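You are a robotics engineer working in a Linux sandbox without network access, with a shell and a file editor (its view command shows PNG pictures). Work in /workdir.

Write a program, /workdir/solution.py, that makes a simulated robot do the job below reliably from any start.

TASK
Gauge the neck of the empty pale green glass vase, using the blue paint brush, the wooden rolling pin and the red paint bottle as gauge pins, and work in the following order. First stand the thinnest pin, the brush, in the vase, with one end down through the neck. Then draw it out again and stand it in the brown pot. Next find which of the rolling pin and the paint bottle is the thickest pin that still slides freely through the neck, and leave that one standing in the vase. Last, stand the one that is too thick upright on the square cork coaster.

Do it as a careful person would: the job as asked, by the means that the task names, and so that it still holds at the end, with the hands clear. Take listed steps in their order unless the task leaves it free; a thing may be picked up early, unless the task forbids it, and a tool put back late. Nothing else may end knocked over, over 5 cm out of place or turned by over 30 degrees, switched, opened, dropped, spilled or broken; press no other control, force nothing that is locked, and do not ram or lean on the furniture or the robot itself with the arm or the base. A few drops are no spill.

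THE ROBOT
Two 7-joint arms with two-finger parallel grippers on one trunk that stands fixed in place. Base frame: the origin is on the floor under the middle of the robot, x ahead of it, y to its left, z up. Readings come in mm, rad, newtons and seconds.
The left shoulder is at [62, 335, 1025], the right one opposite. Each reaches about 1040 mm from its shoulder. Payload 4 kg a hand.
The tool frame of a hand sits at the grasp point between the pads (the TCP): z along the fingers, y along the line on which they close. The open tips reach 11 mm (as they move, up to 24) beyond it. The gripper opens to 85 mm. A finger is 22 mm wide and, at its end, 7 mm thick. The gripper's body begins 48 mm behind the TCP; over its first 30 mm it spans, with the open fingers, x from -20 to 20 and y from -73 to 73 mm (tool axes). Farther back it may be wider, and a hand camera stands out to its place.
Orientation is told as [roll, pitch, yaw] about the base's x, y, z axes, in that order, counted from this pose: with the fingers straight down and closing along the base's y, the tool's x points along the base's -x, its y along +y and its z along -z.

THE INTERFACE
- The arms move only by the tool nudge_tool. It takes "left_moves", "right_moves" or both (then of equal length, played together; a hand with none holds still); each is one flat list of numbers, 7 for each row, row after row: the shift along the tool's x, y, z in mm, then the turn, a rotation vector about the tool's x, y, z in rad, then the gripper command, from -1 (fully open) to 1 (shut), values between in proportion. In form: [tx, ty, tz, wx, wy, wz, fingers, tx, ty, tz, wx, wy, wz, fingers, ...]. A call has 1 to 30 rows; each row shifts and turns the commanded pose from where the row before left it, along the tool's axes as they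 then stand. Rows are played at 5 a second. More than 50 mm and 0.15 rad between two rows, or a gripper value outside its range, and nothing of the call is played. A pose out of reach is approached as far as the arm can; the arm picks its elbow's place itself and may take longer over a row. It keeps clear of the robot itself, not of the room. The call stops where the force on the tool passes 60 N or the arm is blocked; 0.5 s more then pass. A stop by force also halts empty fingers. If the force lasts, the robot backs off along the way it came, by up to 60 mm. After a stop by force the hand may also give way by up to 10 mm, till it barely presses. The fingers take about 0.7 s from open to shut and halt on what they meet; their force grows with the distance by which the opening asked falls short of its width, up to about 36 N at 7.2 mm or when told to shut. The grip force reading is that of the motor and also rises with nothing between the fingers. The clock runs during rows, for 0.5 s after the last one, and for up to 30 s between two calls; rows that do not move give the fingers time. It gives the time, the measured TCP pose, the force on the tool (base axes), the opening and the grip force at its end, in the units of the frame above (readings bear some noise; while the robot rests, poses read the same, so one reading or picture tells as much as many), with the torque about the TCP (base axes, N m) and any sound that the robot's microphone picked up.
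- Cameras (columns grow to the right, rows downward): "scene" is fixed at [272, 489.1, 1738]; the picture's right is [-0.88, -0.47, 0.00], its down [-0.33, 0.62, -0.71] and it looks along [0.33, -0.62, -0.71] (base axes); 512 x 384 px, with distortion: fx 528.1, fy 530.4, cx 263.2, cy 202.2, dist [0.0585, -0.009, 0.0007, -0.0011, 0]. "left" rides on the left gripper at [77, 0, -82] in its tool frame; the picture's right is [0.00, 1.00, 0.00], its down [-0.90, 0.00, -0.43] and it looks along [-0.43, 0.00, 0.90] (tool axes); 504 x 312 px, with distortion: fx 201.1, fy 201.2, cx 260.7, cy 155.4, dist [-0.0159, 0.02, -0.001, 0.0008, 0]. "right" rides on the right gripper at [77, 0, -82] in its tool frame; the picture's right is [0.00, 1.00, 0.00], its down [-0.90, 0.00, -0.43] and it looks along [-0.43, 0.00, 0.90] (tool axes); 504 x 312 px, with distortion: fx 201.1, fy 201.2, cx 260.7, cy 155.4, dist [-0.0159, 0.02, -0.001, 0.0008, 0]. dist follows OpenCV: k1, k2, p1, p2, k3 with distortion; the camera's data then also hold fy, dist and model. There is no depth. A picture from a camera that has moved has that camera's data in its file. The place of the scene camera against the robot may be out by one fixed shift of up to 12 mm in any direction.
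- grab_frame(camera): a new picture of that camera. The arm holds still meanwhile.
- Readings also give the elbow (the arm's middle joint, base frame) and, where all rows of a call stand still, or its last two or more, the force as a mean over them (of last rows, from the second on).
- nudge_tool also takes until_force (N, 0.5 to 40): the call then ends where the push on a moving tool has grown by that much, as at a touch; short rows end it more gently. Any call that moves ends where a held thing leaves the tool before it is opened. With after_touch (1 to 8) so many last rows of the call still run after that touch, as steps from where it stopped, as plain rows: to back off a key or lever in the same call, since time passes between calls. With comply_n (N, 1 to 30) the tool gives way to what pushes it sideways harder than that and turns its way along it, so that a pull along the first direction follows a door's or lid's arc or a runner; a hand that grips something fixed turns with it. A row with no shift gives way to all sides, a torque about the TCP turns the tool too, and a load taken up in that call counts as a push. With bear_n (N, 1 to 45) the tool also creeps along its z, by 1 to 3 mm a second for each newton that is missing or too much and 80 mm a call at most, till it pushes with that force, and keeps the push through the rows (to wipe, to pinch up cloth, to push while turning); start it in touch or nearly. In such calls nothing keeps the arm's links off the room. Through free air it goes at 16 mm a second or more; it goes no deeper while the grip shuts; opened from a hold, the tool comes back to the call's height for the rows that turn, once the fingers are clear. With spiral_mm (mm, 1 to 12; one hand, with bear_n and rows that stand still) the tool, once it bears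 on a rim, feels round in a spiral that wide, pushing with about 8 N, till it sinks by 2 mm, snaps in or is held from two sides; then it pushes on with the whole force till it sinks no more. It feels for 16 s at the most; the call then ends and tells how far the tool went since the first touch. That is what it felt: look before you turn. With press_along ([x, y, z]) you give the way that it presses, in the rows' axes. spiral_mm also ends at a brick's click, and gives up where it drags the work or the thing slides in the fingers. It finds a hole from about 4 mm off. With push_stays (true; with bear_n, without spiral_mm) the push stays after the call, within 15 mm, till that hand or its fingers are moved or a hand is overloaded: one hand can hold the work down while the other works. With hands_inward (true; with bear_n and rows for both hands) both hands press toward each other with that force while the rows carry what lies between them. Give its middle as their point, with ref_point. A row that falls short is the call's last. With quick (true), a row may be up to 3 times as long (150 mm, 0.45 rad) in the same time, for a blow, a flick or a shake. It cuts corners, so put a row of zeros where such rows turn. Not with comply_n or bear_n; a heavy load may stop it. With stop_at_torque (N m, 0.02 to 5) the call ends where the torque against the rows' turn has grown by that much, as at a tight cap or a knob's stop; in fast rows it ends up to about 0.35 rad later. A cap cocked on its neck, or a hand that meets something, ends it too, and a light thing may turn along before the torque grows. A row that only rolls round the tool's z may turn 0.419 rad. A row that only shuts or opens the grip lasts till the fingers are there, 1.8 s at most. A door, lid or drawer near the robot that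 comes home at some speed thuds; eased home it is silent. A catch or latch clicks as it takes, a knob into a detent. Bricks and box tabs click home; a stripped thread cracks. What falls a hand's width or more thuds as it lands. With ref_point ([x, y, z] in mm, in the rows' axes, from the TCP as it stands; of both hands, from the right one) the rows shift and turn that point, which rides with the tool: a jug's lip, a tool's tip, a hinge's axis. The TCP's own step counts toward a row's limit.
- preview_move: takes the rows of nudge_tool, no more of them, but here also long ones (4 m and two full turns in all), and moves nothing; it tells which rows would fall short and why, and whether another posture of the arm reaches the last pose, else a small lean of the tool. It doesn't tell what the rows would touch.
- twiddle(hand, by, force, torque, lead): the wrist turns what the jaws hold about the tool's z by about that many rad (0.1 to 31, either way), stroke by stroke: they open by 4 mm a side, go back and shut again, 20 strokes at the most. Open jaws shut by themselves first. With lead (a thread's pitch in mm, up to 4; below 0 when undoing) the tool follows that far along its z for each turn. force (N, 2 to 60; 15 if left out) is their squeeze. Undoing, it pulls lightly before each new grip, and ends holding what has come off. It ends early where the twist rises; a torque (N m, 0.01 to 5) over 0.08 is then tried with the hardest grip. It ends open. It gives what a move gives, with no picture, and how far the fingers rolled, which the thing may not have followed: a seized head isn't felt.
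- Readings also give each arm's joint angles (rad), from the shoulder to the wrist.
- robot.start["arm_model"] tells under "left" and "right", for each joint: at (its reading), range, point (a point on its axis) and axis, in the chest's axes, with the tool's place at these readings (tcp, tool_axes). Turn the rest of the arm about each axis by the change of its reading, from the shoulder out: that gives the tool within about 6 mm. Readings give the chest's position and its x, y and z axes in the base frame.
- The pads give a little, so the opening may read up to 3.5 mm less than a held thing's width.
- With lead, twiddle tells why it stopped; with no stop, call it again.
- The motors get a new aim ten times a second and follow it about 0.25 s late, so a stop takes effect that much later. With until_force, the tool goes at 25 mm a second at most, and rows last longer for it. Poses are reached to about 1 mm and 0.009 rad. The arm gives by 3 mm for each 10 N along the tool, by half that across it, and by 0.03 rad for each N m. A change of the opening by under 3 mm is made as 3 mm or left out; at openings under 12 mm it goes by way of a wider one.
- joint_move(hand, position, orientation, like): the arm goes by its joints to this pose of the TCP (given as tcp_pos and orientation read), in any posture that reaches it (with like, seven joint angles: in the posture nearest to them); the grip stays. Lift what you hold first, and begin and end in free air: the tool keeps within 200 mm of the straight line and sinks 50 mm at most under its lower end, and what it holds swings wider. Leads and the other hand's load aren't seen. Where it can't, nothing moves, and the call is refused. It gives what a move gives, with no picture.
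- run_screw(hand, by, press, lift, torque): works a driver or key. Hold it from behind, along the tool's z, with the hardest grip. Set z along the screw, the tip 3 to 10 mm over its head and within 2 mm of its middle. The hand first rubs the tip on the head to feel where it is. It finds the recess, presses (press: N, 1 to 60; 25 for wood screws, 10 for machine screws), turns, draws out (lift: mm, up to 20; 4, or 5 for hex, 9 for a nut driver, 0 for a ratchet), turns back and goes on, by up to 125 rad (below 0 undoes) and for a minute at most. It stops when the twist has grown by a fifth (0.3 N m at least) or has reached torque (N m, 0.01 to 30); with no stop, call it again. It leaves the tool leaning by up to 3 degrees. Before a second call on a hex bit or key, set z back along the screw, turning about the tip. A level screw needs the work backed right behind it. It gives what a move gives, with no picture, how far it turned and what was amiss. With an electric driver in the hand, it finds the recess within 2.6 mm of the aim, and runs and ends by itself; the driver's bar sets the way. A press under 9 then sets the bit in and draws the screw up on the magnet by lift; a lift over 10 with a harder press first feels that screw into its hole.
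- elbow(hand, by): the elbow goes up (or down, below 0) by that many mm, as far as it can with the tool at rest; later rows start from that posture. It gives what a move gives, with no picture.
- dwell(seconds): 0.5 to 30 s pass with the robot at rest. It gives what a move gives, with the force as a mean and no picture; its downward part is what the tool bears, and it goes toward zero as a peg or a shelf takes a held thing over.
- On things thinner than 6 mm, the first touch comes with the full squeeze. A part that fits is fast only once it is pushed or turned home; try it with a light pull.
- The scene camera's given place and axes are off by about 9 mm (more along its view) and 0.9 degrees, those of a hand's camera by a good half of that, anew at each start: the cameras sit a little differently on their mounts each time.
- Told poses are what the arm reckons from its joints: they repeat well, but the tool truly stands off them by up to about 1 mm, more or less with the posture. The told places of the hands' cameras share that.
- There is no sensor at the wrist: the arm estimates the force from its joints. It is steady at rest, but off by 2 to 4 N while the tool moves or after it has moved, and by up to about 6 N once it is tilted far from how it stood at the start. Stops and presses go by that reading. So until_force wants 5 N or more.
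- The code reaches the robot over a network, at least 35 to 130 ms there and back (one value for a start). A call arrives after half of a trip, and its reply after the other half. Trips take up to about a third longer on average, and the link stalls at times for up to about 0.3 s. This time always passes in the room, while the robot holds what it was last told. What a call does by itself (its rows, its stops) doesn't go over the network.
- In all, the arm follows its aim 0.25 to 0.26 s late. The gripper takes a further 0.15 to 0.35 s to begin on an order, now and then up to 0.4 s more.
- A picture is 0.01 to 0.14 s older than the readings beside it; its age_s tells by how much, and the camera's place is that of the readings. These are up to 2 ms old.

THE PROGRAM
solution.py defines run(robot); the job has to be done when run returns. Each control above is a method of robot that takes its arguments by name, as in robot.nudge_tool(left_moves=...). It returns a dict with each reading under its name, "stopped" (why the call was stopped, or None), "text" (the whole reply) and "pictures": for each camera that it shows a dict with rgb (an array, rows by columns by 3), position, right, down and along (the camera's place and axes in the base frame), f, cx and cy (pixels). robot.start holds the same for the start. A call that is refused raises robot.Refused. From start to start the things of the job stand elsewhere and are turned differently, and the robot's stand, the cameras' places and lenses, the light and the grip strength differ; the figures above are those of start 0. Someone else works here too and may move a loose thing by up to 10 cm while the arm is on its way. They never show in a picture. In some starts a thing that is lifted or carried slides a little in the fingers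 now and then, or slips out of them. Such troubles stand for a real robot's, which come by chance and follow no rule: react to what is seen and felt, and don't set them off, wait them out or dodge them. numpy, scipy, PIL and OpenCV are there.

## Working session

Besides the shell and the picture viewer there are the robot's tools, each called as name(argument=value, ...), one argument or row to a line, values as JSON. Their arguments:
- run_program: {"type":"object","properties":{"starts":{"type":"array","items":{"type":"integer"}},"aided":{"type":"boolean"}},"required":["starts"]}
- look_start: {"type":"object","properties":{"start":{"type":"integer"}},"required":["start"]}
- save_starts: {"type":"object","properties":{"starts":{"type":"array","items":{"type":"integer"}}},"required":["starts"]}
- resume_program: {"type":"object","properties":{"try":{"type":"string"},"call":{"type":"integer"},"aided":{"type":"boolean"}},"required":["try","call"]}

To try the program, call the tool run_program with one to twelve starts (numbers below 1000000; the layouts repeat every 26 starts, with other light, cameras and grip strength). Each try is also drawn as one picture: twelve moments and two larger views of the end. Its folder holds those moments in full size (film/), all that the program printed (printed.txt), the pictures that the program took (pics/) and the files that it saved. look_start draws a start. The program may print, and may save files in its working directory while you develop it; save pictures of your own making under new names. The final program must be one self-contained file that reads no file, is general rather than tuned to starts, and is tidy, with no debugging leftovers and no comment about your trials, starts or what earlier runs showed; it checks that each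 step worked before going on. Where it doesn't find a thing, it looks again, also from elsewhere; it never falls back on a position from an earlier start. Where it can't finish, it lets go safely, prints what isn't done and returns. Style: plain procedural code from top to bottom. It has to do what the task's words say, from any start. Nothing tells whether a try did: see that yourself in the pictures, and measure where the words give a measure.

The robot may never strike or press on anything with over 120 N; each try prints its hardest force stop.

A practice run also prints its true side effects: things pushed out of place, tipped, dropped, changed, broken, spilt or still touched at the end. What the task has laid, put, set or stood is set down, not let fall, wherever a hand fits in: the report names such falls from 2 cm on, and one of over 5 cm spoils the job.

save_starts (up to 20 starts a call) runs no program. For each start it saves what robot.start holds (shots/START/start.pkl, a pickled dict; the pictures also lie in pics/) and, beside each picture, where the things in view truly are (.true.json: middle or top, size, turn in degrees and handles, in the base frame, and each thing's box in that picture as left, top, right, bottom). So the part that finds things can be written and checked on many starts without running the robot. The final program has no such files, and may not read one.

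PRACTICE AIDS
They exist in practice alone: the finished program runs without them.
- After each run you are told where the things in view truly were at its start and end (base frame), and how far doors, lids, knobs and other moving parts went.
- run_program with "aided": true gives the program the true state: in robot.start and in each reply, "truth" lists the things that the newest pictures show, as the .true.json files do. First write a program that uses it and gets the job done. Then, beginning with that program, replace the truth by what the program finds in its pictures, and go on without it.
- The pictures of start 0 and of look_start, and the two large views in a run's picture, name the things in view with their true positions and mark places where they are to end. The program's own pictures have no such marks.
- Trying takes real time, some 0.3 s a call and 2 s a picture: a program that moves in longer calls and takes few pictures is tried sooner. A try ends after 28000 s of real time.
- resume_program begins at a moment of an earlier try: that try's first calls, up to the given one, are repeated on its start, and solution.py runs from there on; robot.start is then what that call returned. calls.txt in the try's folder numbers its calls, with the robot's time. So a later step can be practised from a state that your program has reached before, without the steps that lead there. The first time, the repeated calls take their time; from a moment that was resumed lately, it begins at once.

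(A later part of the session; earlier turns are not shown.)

```bash
cd /workdir; cat src/d_move.py src/f_look.py
```

```text
# ---------------------------------------------------------------- moving

def tool_of(cell, hand):
    rotation = Rotation.from_euler("xyz", cell.reading[hand + "_orientation"]).as_matrix()
    return frame(cell.reading[hand + "_tcp_pos"], rotation @ FINGERS_DOWN)


def joints_of(cell, hand):
    return np.array(cell.reading[hand + "_joint angles"])


def opening_of(cell, hand):
    return float(np.clip(cell.reading[hand + "_grip_width"], 0, OPEN))


def take_reading(cell, reply):
    cell.reading = reply
    if cell.held:
        name = cell.held
        cell.things[name] = tool_of(cell, cell.holder) @ cell.in_hand
        if opening_of(cell, cell.holder) < 0.3 * GRIP_WIDTH[name] or "left the" in (reply["stopped"] or ""):
            cell.held = None
            raise Trouble(f"the {name} slipped out of the fingers")


def play(cell, hand, steps, **options):
    """Play rows of shifts and turns, with the grip as it was last ordered."""
    rows = np.column_stack([steps, np.full(len(steps), 1 - 2 * cell.asked[hand] / OPEN)])
    take_reading(cell, cell.robot.nudge_tool(**{hand + "_moves": rows.ravel().tolist()}, **options))


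def set_fingers(cell, hand, opening):
    cell.asked[hand] = opening
    play(cell, hand, np.zeros((1, 6)))
    play(cell, hand, np.zeros((2, 6)))


def move_along(cell, hand, path, step=15.0, **options):
    """Move the tool straight from pose to pose, by so many mm a row; says whether it ran to the end."""
    poses = [tool_of(cell, hand)]
    for goal in path:
        way = inverse(poses[-1]) @ goal
        count = max(np.linalg.norm(way[:3, 3]) / step, np.linalg.norm(turn_vector(way[:3, :3])) / 0.05)
        poses.extend(between(poses[-1], goal, int(count) + 1))
    ways = inverse(np.array(poses[:-1])) @ np.array(poses[1:])
    steps = np.hstack([ways[:, :3, 3], turn_vector(ways[:, :3, :3])])
    for first in range(0, len(steps), 30):
        play(cell, hand, steps[first:first + 30], **options)
        if cell.reading["stopped"]:
            return False
    return np.linalg.norm(tool_of(cell, hand)[:3, 3] - poses[-1][:3, 3]) < 4


def waypoints(cell, arm, start, goal):
    """Random postures about a straight joint move: some with the hand only shifted, some changed all over."""
    line = start + (goal - start) * cell.dice.uniform(-0.15, 1.15, (500, 1)).clip(0, 1)
    shifts = cell.dice.uniform((-60, -60, -40), (60, 60, 180), (150, 3))
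    line[:150] = track(arm, line[:150], shifted(forward(arm, line[:150])[0], shifts))[0]
    spread = cell.dice.uniform(0.05, 0.6, (350, 1)) * [1, 1, 0.6, 1, 1.3, 1.3, 1]
    line[150:] += spread * cell.dice.normal(size=(350, 7))
    line = np.clip(line, arm.limits[:, 0] + 0.12, arm.limits[:, 1] - 0.12)
    return line[line[:, 3] > 0.3]


def exposure(cell, joints):
    """How much higher, or farther out over the top's edge, the held pin is than in the first two postures."""
    poses = inverse(cell.cabinet) @ forward(cell.arms[cell.holder], joints)[0] @ cell.in_hand
    middles = axis_points(cell.held, poses, 3)[:, 1]
    risks = np.column_stack([middles[:, 2], 1.5 * (np.abs(middles[:, :2]) - CABINET_HALF).max(axis=1).clip(-70)])
    return np.maximum(risks - risks[:2].max(axis=0), 0).sum(axis=1)


def find_route(cell, hand, goal, alone=False, margin=25.0):
    """Postures that lead, by straight joint moves clear of everything, to the goal posture."""
    arm, start = cell.arms[hand], joints_of(cell, hand)
    on_tool, solids = hand_spheres(cell, hand), obstacles(cell)
    other_arm = None if alone else resting_spheres(cell, OTHER[hand])
    ends = np.array([start, goal])
    end_gaps = clearance(arm_spheres(arm, ends, on_tool), solids, other_arm)
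    load = cell.held if cell.holder == hand else None

    def free(joints):
        wanted = np.minimum((end_gaps - 2 + 30 * cdist(joints, ends)).min(axis=1), margin)
        good = clearance(arm_spheres(arm, joints, on_tool), solids, other_arm) >= wanted
        if load == "bottle":
            tilts = tilt_of(forward(arm, np.vstack([ends, joints]))[0] @ cell.in_hand)
            good &= tilts[2:] < tilts[:2].max() + 0.6
        return good

    def free_between(a, b):
        return free(np.linspace(a, b, int(np.linalg.norm(b - a) / 0.025) + 3)).all()

    if free_between(start, goal):
        return ends
    nodes = waypoints(cell, arm, start, goal)
    nodes = np.vstack([ends, nodes[free(nodes)][:260]])
    weighted = nodes * [2, 2, 1.5, 1.5, 1, 1, 0.6]
    costs, checked = cdist(weighted, weighted) + 0.25, set()
    if load:
        costs += exposure(cell, nodes) / 50
    for _ in range(600):
        total, previous = dijkstra(costs, indices=1, return_predecessors=True)
        if not np.isfinite(total[0]):
            break
        chain = [0]
        while chain[-1] != 1:
            chain.append(previous[chain[-1]])
        for a, b in itertools.pairwise(chain):
            if (a, b) not in checked and not free_between(nodes[a], nodes[b]):
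                costs[a, b] = costs[b, a] = 0
                break
            checked.add((a, b))
        else:
            return nodes[chain]
    return None


def hops(arm, start, end):
    """Cut a straight joint move into pieces over which the tool goes nearly straight."""
    for count in range(1, 12):
        joints = np.linspace(start, end, 2 * count + 1)
        places = forward(arm, joints)[0][:, :3, 3]
        bulge = np.linalg.norm(places[1::2] - (places[:-1:2] + places[2::2]) / 2, axis=1).max()
        if bulge < 35 and np.abs(end - start).max() / count < 1.6:
            break
    return joints[2::2]


def hop(cell, hand, joints):
    """Go straight to a posture; where the arm sees no way in one move, go in shorter ones."""
    tool, start = forward(cell.arms[hand], joints[None])[0][0], joints_of(cell, hand)
    with warnings.catch_warnings(action="ignore"):
        orientation = Rotation.from_matrix(tool[:3, :3] @ FINGERS_DOWN).as_euler("xyz")
    try:
        take_reading(cell, cell.robot.joint_move(hand=hand, position=tool[:3, 3].tolist(),
                                                 orientation=orientation.tolist(), like=joints.tolist()))
    except cell.robot.Refused:
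        if np.abs(joints - start).max() < 0.25:
            move_along(cell, hand, [tool], 5.0, until_force=GUARD + 4)
        else:
            hop(cell, hand, (start + joints) / 2)
            if np.abs(joints - joints_of(cell, hand)).max() < 0.8 * np.abs(joints - start).max():
                hop(cell, hand, joints)
    if np.linalg.norm(tool_of(cell, hand)[:3, 3] - tool[:3, 3]) > 12:
        raise Trouble(f"the {hand} arm was held up on its way")


def follow_route(cell, hand, route):
    for start, end in itertools.pairwise(route):
        for joints in hops(cell.arms[hand], start, end):
            hop(cell, hand, joints)


def travel(cell, hand, tools, costs, coming=None):
    """Bring the hand to the handiest of these poses; says whether it could reach one.

    It keeps out of the way of the other arm, also in that arm's coming postures.
    """
    arm, other = cell.arms[hand], OTHER[hand]
    joints, index = postures(arm, tools)
    joints, arrived = track(arm, joints, tools[index])
    costs = costs[index] + posture_cost(arm, joints) + 0.3 * np.linalg.norm(joints - joints_of(cell, hand), axis=1)
    spheres = arm_spheres(arm, joints, hand_spheres(cell, hand))
    usable = np.flatnonzero(arrived & (clearance(spheres, obstacles(cell), resting_spheres(cell, other)) > 40))
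    swept = None if coming is None else arm_spheres(cell.arms[other], coming, hand_spheres(cell, other)).reshape(-1, 4)
    clear = (i for i in usable[np.argsort(costs[usable])] if clearance(spheres[i], [], swept) > 65)
    for i in itertools.islice(clear, 5):
        route = find_route(cell, hand, joints[i])
        if route is not None:
            follow_route(cell, hand, route)
            return True
    return False


def posture_cost(arm, joints):
    """Low for postures with the elbow up and room at all joints."""
    return strain(arm, joints) ** 2 + 0.5 * np.abs(np.sin(joints[:, 1]) * np.sin(joints[:, 2]))


def view_poses(cell, hand, target, distance, heading, dip, roll):
    """Tool poses from which the hand's camera has the target a little above the middle of its picture."""
    sight = about(Z, heading) @ about(Y, dip)
    rotation = sight @ about(X, roll) @ about(Y, 0.17) @ np.column_stack([-Y, -Z, X])
    return frame(target - sight[..., 0] * np.asarray(distance)[..., None], rotation) @ inverse(cell.mounts[hand])


def guesses(cell, views, name):
    """Where a thing may be, as sets of poses, each with the freedom that a fit from there has."""
    if name == cell.held:
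        tool = tool_of(cell, cell.holder)
        swing, slide, shift = grid(np.arange(-0.8, 0.81, 0.04), np.arange(-60, 61, 5), [-8, 0, 8])
        slipped = tool @ frame(shift[:, None] * Z, about(Y, swing)) @ cell.in_hand @ frame(slide[:, None] * Z)
        return [(slipped, GRIPPED, tool)]
    sets = []
    if name != "brush":
        sets.append((resting_poses(cell, views, name, False), RESTING, None))
    if name in PINS:
        lying = resting_poses(cell, views, name, True)
        sets.append((lying, RESTING, None))
        sets += [(leaning_poses(cell, name, vessel), LEANING, None) for vessel in VESSELS if vessel in cell.things]
    if name == "brush":
        best = lying[np.argmax(evidence(cell, views, probe_points(name), lying, 8))]
        turned = best @ frame(Z * COLOURS[name][0][2], about(X, np.pi))
        sets.append((turned[None], RESTING, None))
    return sets


def leaning_poses(cell, name, vessel):
    """Poses in which a pin may stand in a vessel, or sit in its mouth."""
    base, (neck, bore) = cell.things[vessel][:3, 3], NECK[vessel]
    play = bore - radius_of(name)
    if play < 0:
        return frame(base + np.linspace(neck, length_of(vessel), 8)[:, None] * Z)
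    offset, bearing = grid(np.linspace(-0.3, 1, 8) * (play + 4), np.radians(np.arange(0, 360, 10)))
    toward = about(Z, bearing) @ X
    feet = VESSEL_FLOOR * Z - offset[:, None] * toward
    poses = along(base + feet, neck * Z + play * toward - feet)
    return np.concatenate([poses, poses @ upended(name)]) if name == "brush" else poses


def freedom(cell, name):
    """How a thing may have moved a little from where it was last known: spreads and their frame."""
    if name == cell.held:
        return GRIPPED, tool_of(cell, cell.holder)
    return LEANING if name in PINS and name != "bottle" and not is_lying(cell.things[name]) else RESTING, None


def locate(cell, views, name):
    """The best fit of a thing to the pictures: at its last place, unless they clearly show it elsewhere."""
    fits = []
    for poses, spreads, pivot in guesses(cell, views, name):
        scores = evidence(cell, views, probe_points(name), poses, 8)
        if scores.max() > 0.4:
            fits.append(fit_thing(cell, views, name, poses[np.argmax(scores)], spreads, pivot))
    if name not in cell.things:
        return max(fits, key=lambda fit: fit.score, default=None)
    spreads, pivot = freedom(cell, name)
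    fits.append(fit_thing(cell, views, name, cell.things[name], spreads, pivot))
    kept = fit_thing(cell, views, name, cell.things[name], np.minimum(spreads, FIRM), pivot)
    kept.doubt = fits[-1].doubt
    rivals = [fit for fit in fits if fit.score > max(kept.score, 0) + 10 and fit.support > 0.45
              and (fit.doubt < SHARP or kept.score < -5)]
    return max(rivals, key=lambda fit: fit.score, default=kept)


def look(cell):
    """Take a picture with each camera and bring all places up to date; gives the doubt of each thing seen."""
    views = [read_colours(cell, take_view(cell, camera)) for camera in CAMERAS]
    doubts = {}
    for name in THINGS:
        fit = locate(cell, views, name)
        if fit and fit.support > 0.4:
            cell.things[name], doubts[name] = fit.pose, fit.doubt
            if name == cell.held:
                cell.in_hand = inverse(tool_of(cell, cell.holder)) @ fit.pose
    return doubts


def watch(cell, hand, points, coming=None, side=None, unrest=0.0):
    """Bring an empty hand to where its camera sees the points, if it can along the given side."""
    other = OTHER[hand]
    distance, heading, dip, roll = grid([300, 380, 480, 620, 780, 950], np.radians(np.arange(-180, 180, 20)),
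                                        np.radians([20, 35, 50, 65]), [-0.9, 0, 0.9])
    tools = view_poses(cell, hand, points.mean(axis=0), distance, heading, dip, roll)
    cameras = tools @ cell.mounts[hand]
    local = apply(inverse(cameras), points)
    across, down = np.moveaxis(local[..., :2] / local[..., 2:], -1, 0)
    hidden = (np.abs(across) > 1.1) | (down < -0.7) | (down > 0.25)
    joints = joints_of(cell, other) if coming is None else coming[-1]
    screens = [arm_spheres(cell.arms[other], joints[None], body_spheres(opening_of(cell, other)))[0]]
    screens += [thing_spheres(name, cell.things[name]) for name in ("pot", "bottle", "rolling pin")
                if name in cell.things and cdist(points, axis_points(name, cell.things[name], 20)).min() > 30]
    screens = np.vstack(screens)
    for i, eye in enumerate(cameras[:, :3, 3]):
        hidden[i] |= first_hits(eye, unit(points - eye), screens) < np.linalg.norm(points - eye, axis=1)
    costs = 5 * hidden.mean(axis=1) + distance / 250 + unrest * cell.dice.uniform(size=len(tools))
    if side is not None:
        costs += 2.5 * (1 - (cameras[:, :3, 2] @ side) ** 2) ** 2
    return travel(cell, hand, tools, costs, coming)


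def whole_top(cell):
    return apply(cell.cabinet, np.column_stack(grid(*[[-half, 0, half] for half in CABINET_HALF], [30])))


def find(cell, names, busy=None, coming=None, most_doubt=SHARP):
    """Look, also from elsewhere with the hands that are not busy, until these things are seen."""
    free = [hand for hand in HANDS if hand != busy]
    missing = [name for name in names if name in THINGS]
    for attempt in range(6):
        doubts = look(cell)
        missing = [name for name in missing if doubts.get(name, np.inf) > most_doubt + attempt]
        if not missing:
            return
        known = missing[0] in cell.things and (attempt < 2 or missing[0] == cell.held or missing[0] in doubts)
        points = axis_points(missing[0], cell.things[missing[0]], 8) if known else whole_top(cell)
        watch(cell, free[attempt % len(free)], points, coming, unrest=2.0 * attempt)
    raise Trouble(f"the {missing[0]} was not found")


def survey(cell):
    """Look over the room in front with both hands, find the cabinet and its things, and fit the cameras."""
    cell.cabinet, cell.things, cell.corrections = None, {}, {camera: frame() for camera in CAMERAS}
    views = [take_view(cell, hand) for hand in HANDS]
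    for hand in HANDS:
        tool = tool_of(cell, hand)
        if tool[2, 3] < CABINET_HEIGHT + 265:
            move_along(cell, hand, [shifted(tool, (CABINET_HEIGHT + 270 - tool[2, 3]) * Z)])
    farther, aside, steeper, rolled = grid([0, 25, 50, 80], [-15, 0, 15], [-8, 0, 8], [-15, 0, 15])
    costs = farther / 50 + (np.abs(aside) + 2 * np.abs(steeper) + np.abs(rolled)) / 30
    for hand, target, distance, heading, dip, roll in SURVEY:
        angles = np.radians([heading + aside, dip + steeper, roll + rolled])
        if travel(cell, hand, view_poses(cell, hand, (*target, CABINET_HEIGHT), distance + farther, *angles), costs):
            views.append(take_view(cell, hand))
    cell.cabinet = find_cabinet(cell, views)
    views = [read_colours(cell, view) for view in views[::-1]]
    for name in THINGS:
        poses = resting_poses(cell, views, name, name in ("brush", "rolling pin"))
        scores = evidence(cell, views, probe_points(name), poses, 8)
        if scores.max() > 0.45:
            cell.things[name] = poses[np.argmax(scores)]
    calibrate(cell, views, (7, 5, 3))
    if "brush" in cell.things:
        cell.things["brush"] = locate(cell, views, "brush").pose
    views.append(read_colours(cell, take_view(cell, "scene")))
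    aim_scene_camera(cell, views[-1])
    calibrate(cell, views, (5, 3, 2.5, 2.5))
    find(cell, THINGS)
    cell.bottle_spot = cell.things["bottle"][:3, 3]
```

```bash
cd /workdir; cat src/e_see.py src/f_find.py
```

```text
# ---------------------------------------------------------------- pictures

def ramp(values, low, high):
    return np.clip((values - low) / (high - low), 0, 1)


def told_pose(picture):
    axes = np.column_stack([picture["right"], picture["down"], picture["along"]])
    return frame(picture["position"], Rotation.from_matrix(axes).as_matrix())


def camera_pose(cell, view):
    return view.told @ cell.corrections[view.camera]


def project(cell, view, points):
    """Pixel places and depths of points."""
    local = apply(inverse(camera_pose(cell, view)), points.reshape(-1, 3)).reshape(points.shape)
    return local[..., :2] / np.maximum(local[..., 2:], 1) * view.focal + view.centre, local[..., 2]


def sample(image, pixels):
    """The image's values at these places, interpolated."""
    places = pixels.reshape(-1, 2).astype(np.float32)
    padded = np.vstack([places, np.zeros((256 - len(places) % 256, 2), np.float32)]).reshape(-1, 256, 2)
    values = cv2.remap(image, padded, None, cv2.INTER_LINEAR, borderMode=cv2.BORDER_REPLICATE)
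    return values.reshape((-1,) + image.shape[2:])[:len(places)].reshape(pixels.shape[:-1] + image.shape[2:])


def first_hits(origin, rays, spheres):
    """How far unit rays run before they meet one of the spheres."""
    offsets = spheres[:, :3] - origin
    middle = rays @ offsets.T
    half_chord = spheres[:, 3] ** 2 - (offsets ** 2).sum(axis=1) + middle ** 2
    entry = middle - np.sqrt(np.maximum(half_chord, 0))
    return np.where((half_chord > 0) & (entry > 0), entry, 1e4).min(axis=1)


def make_view(cell, camera, picture):
    """A picture without its lens distortion, and how far it sees past the robot at each pixel."""
    focal = np.array([picture["f"], picture.get("fy", picture["f"])])
    centre = np.array([picture["cx"], picture["cy"]])
    matrix = np.array([[focal[0], 0, centre[0]], [0, focal[1], centre[1]], [0, 0, 1]])
    height, width = picture["rgb"].shape[:2]
    maps = cv2.initUndistortRectifyMap(matrix, np.array(picture.get("dist", np.zeros(5)), float), None,
                                       matrix, (width, height), cv2.CV_32FC1)
    rgb = cv2.remap(picture["rgb"].astype(np.float32), *maps, cv2.INTER_CUBIC, borderMode=cv2.BORDER_REPLICATE)
    view = SimpleNamespace(camera=camera, told=told_pose(picture), focal=focal, centre=centre, rgb=rgb)
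    spheres = []
    for hand in HANDS:
        on_tool = np.vstack([pad_spheres(opening_of(cell, hand)), body_spheres(opening_of(cell, hand))])
        if hand == camera:
            on_tool = on_tool[on_tool[:, 0] < 50]
        spheres.append(placed(tool_of(cell, hand), on_tool))
        spheres.append(link_spheres(forward(cell.arms[hand], joints_of(cell, hand)[None])[1])[0])
    rows, columns = grid(np.arange(1.5, height, 4), np.arange(1.5, width, 4))
    rays = unit(np.column_stack([(np.column_stack([columns, rows]) - centre) / focal, np.ones(len(rows))]))
    local = placed(inverse(camera_pose(cell, view)), np.vstack(spheres))
    sight = (first_hits(np.zeros(3), rays, local) * rays[:, 2]).reshape(len(np.unique(rows)), -1)
    sight = cv2.resize(sight.astype(np.float32), (width, height), interpolation=cv2.INTER_NEAREST)
    view.sight = cv2.erode(sight, np.ones((5, 5), np.uint8))
    view.sight[:3] = view.sight[-3:] = view.sight[:, :3] = view.sight[:, -3:] = 0
    return view


def take_view(cell, camera):
    return make_view(cell, camera, cell.robot.grab_frame(camera=camera)["pictures"][camera])


def in_sight(view, pixels, depth, slack=0.0):
    return (depth > 60) & (depth - slack < sample(view.sight, pixels))


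def read_colours(cell, view):
    """Balance the picture on the cabinet's white top and rate each pixel for each thing's colour."""
    top = np.column_stack(grid(np.linspace(-0.9, 0.9, 40), np.linspace(-0.85, 0.85, 25), [0]))
    pixels, depth = project(cell, view, apply(cell.cabinet, top * [*CABINET_HALF, 0]))
    colours = sample(view.rgb, pixels[in_sight(view, pixels, depth)])
    if len(colours) > 150 or view.camera not in cell.whites:
        colours = colours if len(colours) > 150 else view.rgb.reshape(-1, 3)
        cell.whites[view.camera] = np.median(colours[colours.min(axis=1) >= np.median(colours.min(axis=1))], axis=0)
    view.rgb = np.maximum(view.rgb / cell.whites[view.camera].astype(np.float32), 0)
    view.light = view.rgb.mean(axis=2)
    red, green, blue = np.moveaxis(view.rgb / (3 * view.light[..., None] + 0.1), 2, 0)
    greenness = cv2.GaussianBlur(green - (red + blue) / 2, (0, 0), 0.9)
    tan = ramp(red - green, 0.22, 0.15) * ramp(view.light, 0.2, 0.35)
    view.colours = {"blue": ramp(blue - red, 0.06, 0.16) * ramp(blue - green, 0.02, 0.08),
                    "red": ramp(red - green, 0.25, 0.42),
                    "wood": ramp(red - blue, 0.06, 0.12) * tan,
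                    "cork": ramp(red - blue, 0.13, 0.19) * tan,
                    "green": ramp(greenness, 0.006, 0.018) * ramp(view.light, 0.15, 0.3),
                    "dark": ramp(view.light, 0.5, 0.28) * ramp(red - green, 0.45, 0.33) * ramp(blue - red, 0.2, 0.1)}
    view.distances = {colour: cv2.distanceTransform((rating < 0.5).astype(np.uint8), cv2.DIST_L2, 3)
                      for colour, rating in view.colours.items()}
    return view


# ---------------------------------------------------------------- outlines

def round_outline(profile, eye):
    """Points and normals on the silhouette of a round body, for an eye in its frame."""
    heights, radii = np.transpose(profile)
    slopes = -np.arctan2(np.diff(radii), np.diff(heights))
    distance, bearing = np.hypot(eye[0], eye[1]), np.arctan2(eye[1], eye[0])
    z = np.arange(heights[0] + 2, heights[-1], 5.0)
    r, slope = np.interp(z, heights, radii), slopes[np.searchsorted(heights, z) - 1]
    cosine = (r - np.tan(slope) * (eye[2] - z)) / max(distance, 1e-6)
    seen = np.abs(cosine) < 1
    parts = [np.column_stack([z, r, slope, side * np.arccos(np.clip(cosine, -1, 1))])[seen] for side in (-1, 1)]
    limits = np.concatenate([[-np.pi / 2], slopes, [np.pi / 2]])
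    for i, (z, r) in enumerate(profile):
        angle = np.linspace(-np.pi, np.pi, int(8 + r), endpoint=False)
        slope = np.arctan((r - distance * np.cos(angle)) / (eye[2] - z + 1e-6))
        seen = (slope > limits[i]) & (slope < limits[i + 1])
        parts.append(np.column_stack([np.full_like(angle, z), np.full_like(angle, r), slope, angle])[seen])
    z, r, slope, angle = np.vstack(parts).T
    outward = np.column_stack([np.cos(angle + bearing), np.sin(angle + bearing), np.zeros(len(angle))])
    return r[:, None] * outward + z[:, None] * Z, np.cos(slope)[:, None] * outward + np.sin(slope)[:, None] * Z


def square_outline(low, high, height, count):
    """Points on the sides of a level rectangle, and the normals there."""
    shares = np.linspace(0.06, 0.94, count)[:, None]
    corners = np.array([(*low, height), (high[0], low[1], height), (*high, height), (low[0], high[1], height)])
    points = [corners[i - 1] + (corners[i] - corners[i - 1]) * shares for i in range(4)]
    return np.vstack(points), np.repeat([-X, -Y, X, Y], count, axis=0)


def outlines(name, eye):
    """The coloured parts of a thing's silhouette, as colour, points and normals in its frame."""
    if name == "cabinet":
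        return [("seam", *square_outline(*SEAMS, 0, 30))]
    if name == "coaster":
        return [("cork", *square_outline((-COASTER_HALF,) * 2, (COASTER_HALF,) * 2, COASTER_TOP - 1, 12))]
    found = []
    for colour, low, high in COLOURS[name]:
        profile = PROFILE[name]
        if name == "brush":
            profile = [(z, r) for z, r in profile if low <= z <= high]
        points, normals = round_outline(profile, eye)
        keep = (points[:, 2] >= low) & (points[:, 2] <= high)
        if name in ("vase", "bottle", "pot"):
            passed = (points + 1.5 * normals)[:, None] + unit(points - eye)[:, None] * np.arange(-150, 151, 5)[:, None]
            inside = np.hypot(passed[..., 0], passed[..., 1]) < radius_at(name, passed[..., 2])
            keep &= ~(inside & (passed[..., 2] > 0) & (passed[..., 2] < length_of(name))).any(axis=1)
        found.append((colour, points[keep], normals[keep]))
    return found


def edge_offsets(view, colour, pixels, normals, span):
    """How far along each normal, within the span, the colour ends or a seam runs; nan where it doesn't."""
    steps = np.arange(-span - 3, span + 3.1, 0.5)
    lines = pixels[:, None] + steps[:, None] * normals[:, None]
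    middle = np.arange(6, len(steps) - 6)
    if colour == "seam":
        sideways = np.array([-3, -1.5, 0, 1.5, 3])[:, None, None, None] * normals[:, None, ::-1] * [1, -1]
        light = sample(view.light, lines + sideways).mean(axis=0)
        flanks = np.minimum(light[:, middle - 4], light[:, middle + 4])
        response = (flanks - light[:, middle]) / 0.08 * (flanks > 0.6)
        sharpness = np.maximum(np.minimum(np.roll(light, 4, 1), np.roll(light, -4, 1)) - light, 0) ** 2
    else:
        rating = sample(view.colours[colour], lines)
        inner = np.max([rating[:, middle - k] for k in (1, 2, 3)], axis=0)
        response = inner - np.mean([rating[:, middle + k] for k in (1, 2, 3, 4, 5)], axis=0)
        response = response + 0.3 * (rating[:, middle - 1] - rating[:, middle + 1])
        rgb = sample(view.rgb, lines)
        sharpness = ((np.roll(rgb, 1, 1) - np.roll(rgb, -1, 1)) ** 2).sum(axis=2) ** 1.5
        if colour in ("green", "wood"):
            sharpness = np.maximum(np.roll(rating, 1, 1) - np.roll(rating, -1, 1), 0) ** 2
    best = np.argmax(np.minimum(response, 1.5) * (1 - 0.3 * (steps[middle] / span) ** 2), axis=1)
    weights = sharpness * (np.abs(steps - steps[middle][best][:, None]) < 1.6) + 1e-12
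    offsets = weights @ steps / weights.sum(axis=1)
    return np.where(response[np.arange(len(best)), best] > 0.45, offsets, np.nan)


def match_outline(cell, view, name, pose, span):
    """Set a thing's outline against a picture.

    Gives, for each point of it that is in sight, the point, the change of its offset for each mm
    that it moves, and the offset in pixels to the edge that was found.
    """
    camera = camera_pose(cell, view)
    eye = camera[:3, 3]
    screens = [thing_spheres(other, cell.things[other]) for other in ("pot", "bottle", "rolling pin")
               if other != name and other in cell.things]
    matches = [np.empty((0, 7))]
    for colour, points, normals in outlines(name, apply(inverse(pose), eye[None])[0]):
        points, normals = apply(pose, points), normals @ pose[:3, :3].T
        pixels, depth = project(cell, view, points)
        if name in ("cabinet", "coaster"):
            across = unit(np.cross(np.cross(Z, normals), points - eye))
            normals = across * np.sign((across * normals).sum(axis=1, keepdims=True))
        local = normals @ camera[:3, :3]
        flat = np.linalg.norm(local[:, :2], axis=1, keepdims=True)
        directions = local[:, :2] / np.maximum(flat, 1e-6)
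        keep = in_sight(view, pixels, depth) & in_sight(view, pixels + 3 * directions, depth)
        if screens:
            keep &= first_hits(eye, unit(points - eye), np.vstack(screens)) > np.linalg.norm(points - eye, axis=1)
        if keep.any():
            gains = normals[keep] / flat[keep] * view.focal[0] / depth[keep, None]
            offsets = edge_offsets(view, colour, pixels[keep], directions[keep], span)
            matches.append(np.column_stack([points[keep], gains, offsets]))
    matches = np.vstack(matches)
    return matches[:, :3], matches[:, 3:6], matches[:, 6]


def twist_slopes(pivot, points, gains):
    """How the offsets change with a shift and a turn about the pivot frame's axes."""
    return np.hstack([gains @ pivot[:3, :3], np.cross(points - pivot[:3, 3], gains) @ pivot[:3, :3]])


def twisted(pose, pivot, twist):
    return pivot @ frame(twist[:3], turn(twist[3:])) @ inverse(pivot) @ pose


def robust_solve(slopes, offsets, spreads, drift, span):
    """The step that best explains the offsets, given the unknowns' spreads and their drift so far."""
    step, prior = np.zeros(len(spreads)), 1 / np.square(spreads)
    normal = np.diag(prior)
    for scale in np.geomspace(span, max(span / 5, 0.6), 5):
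        weights = 1 / (1 + ((offsets - slopes @ step) / scale) ** 2) ** 2 / EDGE_NOISE ** 2
        normal = slopes.T @ (slopes * weights[:, None]) + np.diag(prior)
        step = np.linalg.solve(normal, slopes.T @ (weights * offsets) - prior * drift)
    return step, np.linalg.inv(normal)


def fit_thing(cell, views, name, pose, spreads, pivot=None):
    """Fit a thing to its outlines. The spreads say how freely it shifts and turns in the pivot's frame."""
    pivot = frame(axis_points(name, pose, 3)[1]) if pivot is None else pivot
    drift = np.zeros(6)
    for span in (7, 4, 2.5, 2.5):
        matches = [match_outline(cell, view, name, pose, span) for view in views]
        points, gains, offsets = (np.concatenate(values) for values in zip(*matches))
        found = np.isfinite(offsets)
        slopes = twist_slopes(pivot, points[found], gains[found])
        step, covariance = robust_solve(slopes, offsets[found], spreads, drift, span)
        pose, drift = twisted(pose, pivot, step), drift + step
    agreeing = np.count_nonzero(np.abs(offsets[found] - slopes @ step) < 1.3)
    ends = twist_slopes(pivot, np.repeat(axis_points(name, pose), 3, axis=0), np.tile(np.eye(3), (2, 1)))
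    return SimpleNamespace(pose=pose, support=agreeing / max(len(offsets), 40), score=1.5 * agreeing - 0.5 * len(offsets),
                           doubt=np.sqrt(np.diag(ends @ covariance @ ends.T).max()))
# ---------------------------------------------------------------- finding things

def probe_points(name):
    """Points just inside a thing, by their colour."""
    if name == "coaster":
        return [("cork", np.column_stack(grid(*[np.linspace(-41, 41, 4)] * 2, [COASTER_TOP])))]
    probes = []
    for colour, low, high in COLOURS[name]:
        heights = np.linspace(low + 3, high - 3, int((high - low) / 22) + 2)
        radii = radius_at(name, heights)[:, None] - 4
        sides = [0 * X] if name == "brush" else [X, Y, -X, -Y]
        probes.append((colour, np.vstack([heights[:, None] * Z + radii * side for side in sides])))
    return probes


def evidence(cell, views, probes, poses, blur):
    """For each pose, how well the probes fall on their colours in the pictures, from 0 to 1."""
    total, count = np.zeros((2, len(poses)))
    for colour, points in probes:
        points = apply(poses, points)
        for view in views:
            pixels, depth = project(cell, view, points)
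            seen = in_sight(view, pixels, depth)
            miss = sample(view.distances[colour], pixels) * depth / view.focal[0]
            total += (seen / (1 + (miss / blur) ** 2)).sum(axis=1)
            count += seen.sum(axis=1)
    unseen = len(views) * sum(len(points) for _, points in probes) - count
    return (total + 0.1 * unseen * 0.5) / (count + 0.1 * unseen + 1e-9)


def resting_poses(cell, views, name, lying):
    """Poses on the cabinet's top, upright or lying, at the spots where the thing's colour shows."""
    spots = np.column_stack(grid(*[np.arange(-half - 20, half + 21, 5) for half in CABINET_HALF], [0]))
    spots = apply(cell.cabinet, spots)
    colour, low, high = max(COLOURS[name], key=lambda part: part[2] - part[1])
    middle, rise = (low + high) / 2, radius_of(name)
    probe = Z * (rise if lying else middle)
    score = evidence(cell, views, [(colour, probe[None])], frame(spots), 8)
    spots = spots[np.argsort(-score)[:250 if lying else 900]]
    if name == "coaster":
        return frame(spots[:, None], about(Z, np.radians(np.arange(0, 90, 10)))).reshape(-1, 4, 4)
    if not lying:
        return frame(spots)
    axes = about(Z, np.radians(np.arange(0, 180 if name == "rolling pin" else 360, 5))) @ X
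    return along(spots[:, None] + rise * Z - middle * axes, axes).reshape(-1, 4, 4)


def find_cabinet(cell, views):
    """Lay the pictures on the plane of the top and find the white rectangle with its edges."""
    cell_size = 4.0
    xs, ys = np.arange(0, 1400, cell_size), np.arange(-700, 700, cell_size)
    plane = np.column_stack(grid(xs, ys, [CABINET_HEIGHT]))
    total, count = np.zeros((len(plane), 2)), np.ones((len(plane), 1))
    for view in views:
        light = cv2.GaussianBlur(view.rgb, (0, 0), 0.8).min(axis=2)
        white = ramp(light / np.percentile(light, 92), 0.5, 0.8)
        edges = ramp(np.hypot(*np.gradient(np.log(np.maximum(light, 0) + 40))), 0.008, 0.03)
        pixels, depth = project(cell, view, plane)
        seen = in_sight(view, pixels, depth)[:, None]
        total, count = total + seen * sample(np.dstack([white, edges]).astype(np.float32), pixels), count + seen
    layers = (total / count).reshape(len(xs), len(ys), 2).astype(np.float32)
    half = int(np.hypot(*CABINET_HALF) / cell_size) + 16
    patch = np.column_stack(grid(*[np.arange(-half, half + 1) * cell_size] * 2, [0]))
    best = (-np.inf, None)
    for heading in np.radians(np.arange(-90, 90, 1.5)):
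        beyond = (np.abs(patch @ about(Z, heading))[:, :2] - CABINET_HALF).max(axis=1)
        top, around, rim, inner, outer = (band / band.sum() for band in (
            (beyond > low) & (beyond <= high) for low, high in ((-200, 0), (0, 45), (-22, 4), (-50, -26), (8, 30))))
        template = np.column_stack([top - around, 1.5 * rim - inner - 0.5 * outer])
        template = template.reshape(2 * half + 1, -1, 2).astype(np.float32)
        _, score, _, (j, i) = cv2.minMaxLoc(cv2.matchTemplate(layers, template, cv2.TM_CCORR))
        if score > best[0]:
            best = (score, frame((xs[i + half], ys[j + half], CABINET_HEIGHT), about(Z, heading)))
    if best[0] < 0.3:
        raise Trouble("the cabinet was not found")
    return best[1]


def aim_scene_camera(cell, view):
    """Turn the scene camera's model until the things fall on their colours."""
    turns = np.column_stack(grid(*[np.arange(-0.05, 0.051, 0.005)] * 2, [0]))
    camera = camera_pose(cell, view)
    seen_moves = camera @ frame(rotation=turn(-turns)) @ inverse(camera)
    scores = sum(evidence(cell, [view], probe_points(name), seen_moves @ pose, 6)
                 for name, pose in cell.things.items())
    cell.corrections["scene"] = cell.corrections["scene"] @ frame(rotation=turn(turns[np.argmax(scores)]))


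def calibrate(cell, views, spans):
    """Adjust the cameras' mounts, the cabinet and the things on it together, to fit all outlines."""
    cameras, bodies = list(cell.corrections), ["cabinet"] + list(cell.things)
    spreads = [[12] * 3 + [0.015] * 3 if camera == "scene" else [4] * 3 + [0.007] * 3 for camera in cameras]
    spreads += [[30, 30, 10, 1e-5, 1e-5, 0.1]] + [RESTING] * len(cell.things)
    spreads = np.array(spreads, float).ravel()
    drift, rise = np.zeros((len(spreads) // 6, 6)), 6 * len(cameras) + 2
    for span in spans:
        poses = dict(cell.things, cabinet=cell.cabinet)
        pivots = {name: frame(pose[:3, 3]) for name, pose in poses.items()}
        rows, measured = [], []
        for view, name in itertools.product(views, bodies):
            points, gains, offsets = match_outline(cell, view, name, poses[name], span)
            points, gains, offsets = (values[np.isfinite(offsets)] for values in (points, gains, offsets))
            slopes = np.zeros((len(points), len(drift), 6))
            slopes[:, cameras.index(view.camera)] = -twist_slopes(camera_pose(cell, view), points, gains)
            slopes[:, len(cameras) + bodies.index(name)] = twist_slopes(pivots[name], points, gains)
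            slopes[:, len(cameras), 2] = gains[:, 2]
            rows.append(slopes.reshape(len(points), len(spreads)))
            measured.append(offsets)
        for i, camera in enumerate(cameras):
            drift[i] = np.append(cell.corrections[camera][:3, 3], turn_vector(cell.corrections[camera][:3, :3]))
        step, _ = robust_solve(np.vstack(rows), np.concatenate(measured), spreads, drift.ravel(), span)
        steps = dict(zip(cameras + bodies, step.reshape(-1, 6)))
        for camera in cameras:
            cell.corrections[camera] = cell.corrections[camera] @ frame(steps[camera][:3], turn(steps[camera][3:]))
        cell.cabinet = twisted(cell.cabinet, pivots["cabinet"], steps["cabinet"])
        for name in cell.things:
            cell.things[name] = shifted(twisted(poses[name], pivots[name], steps[name]), step[rise] * Z)
```

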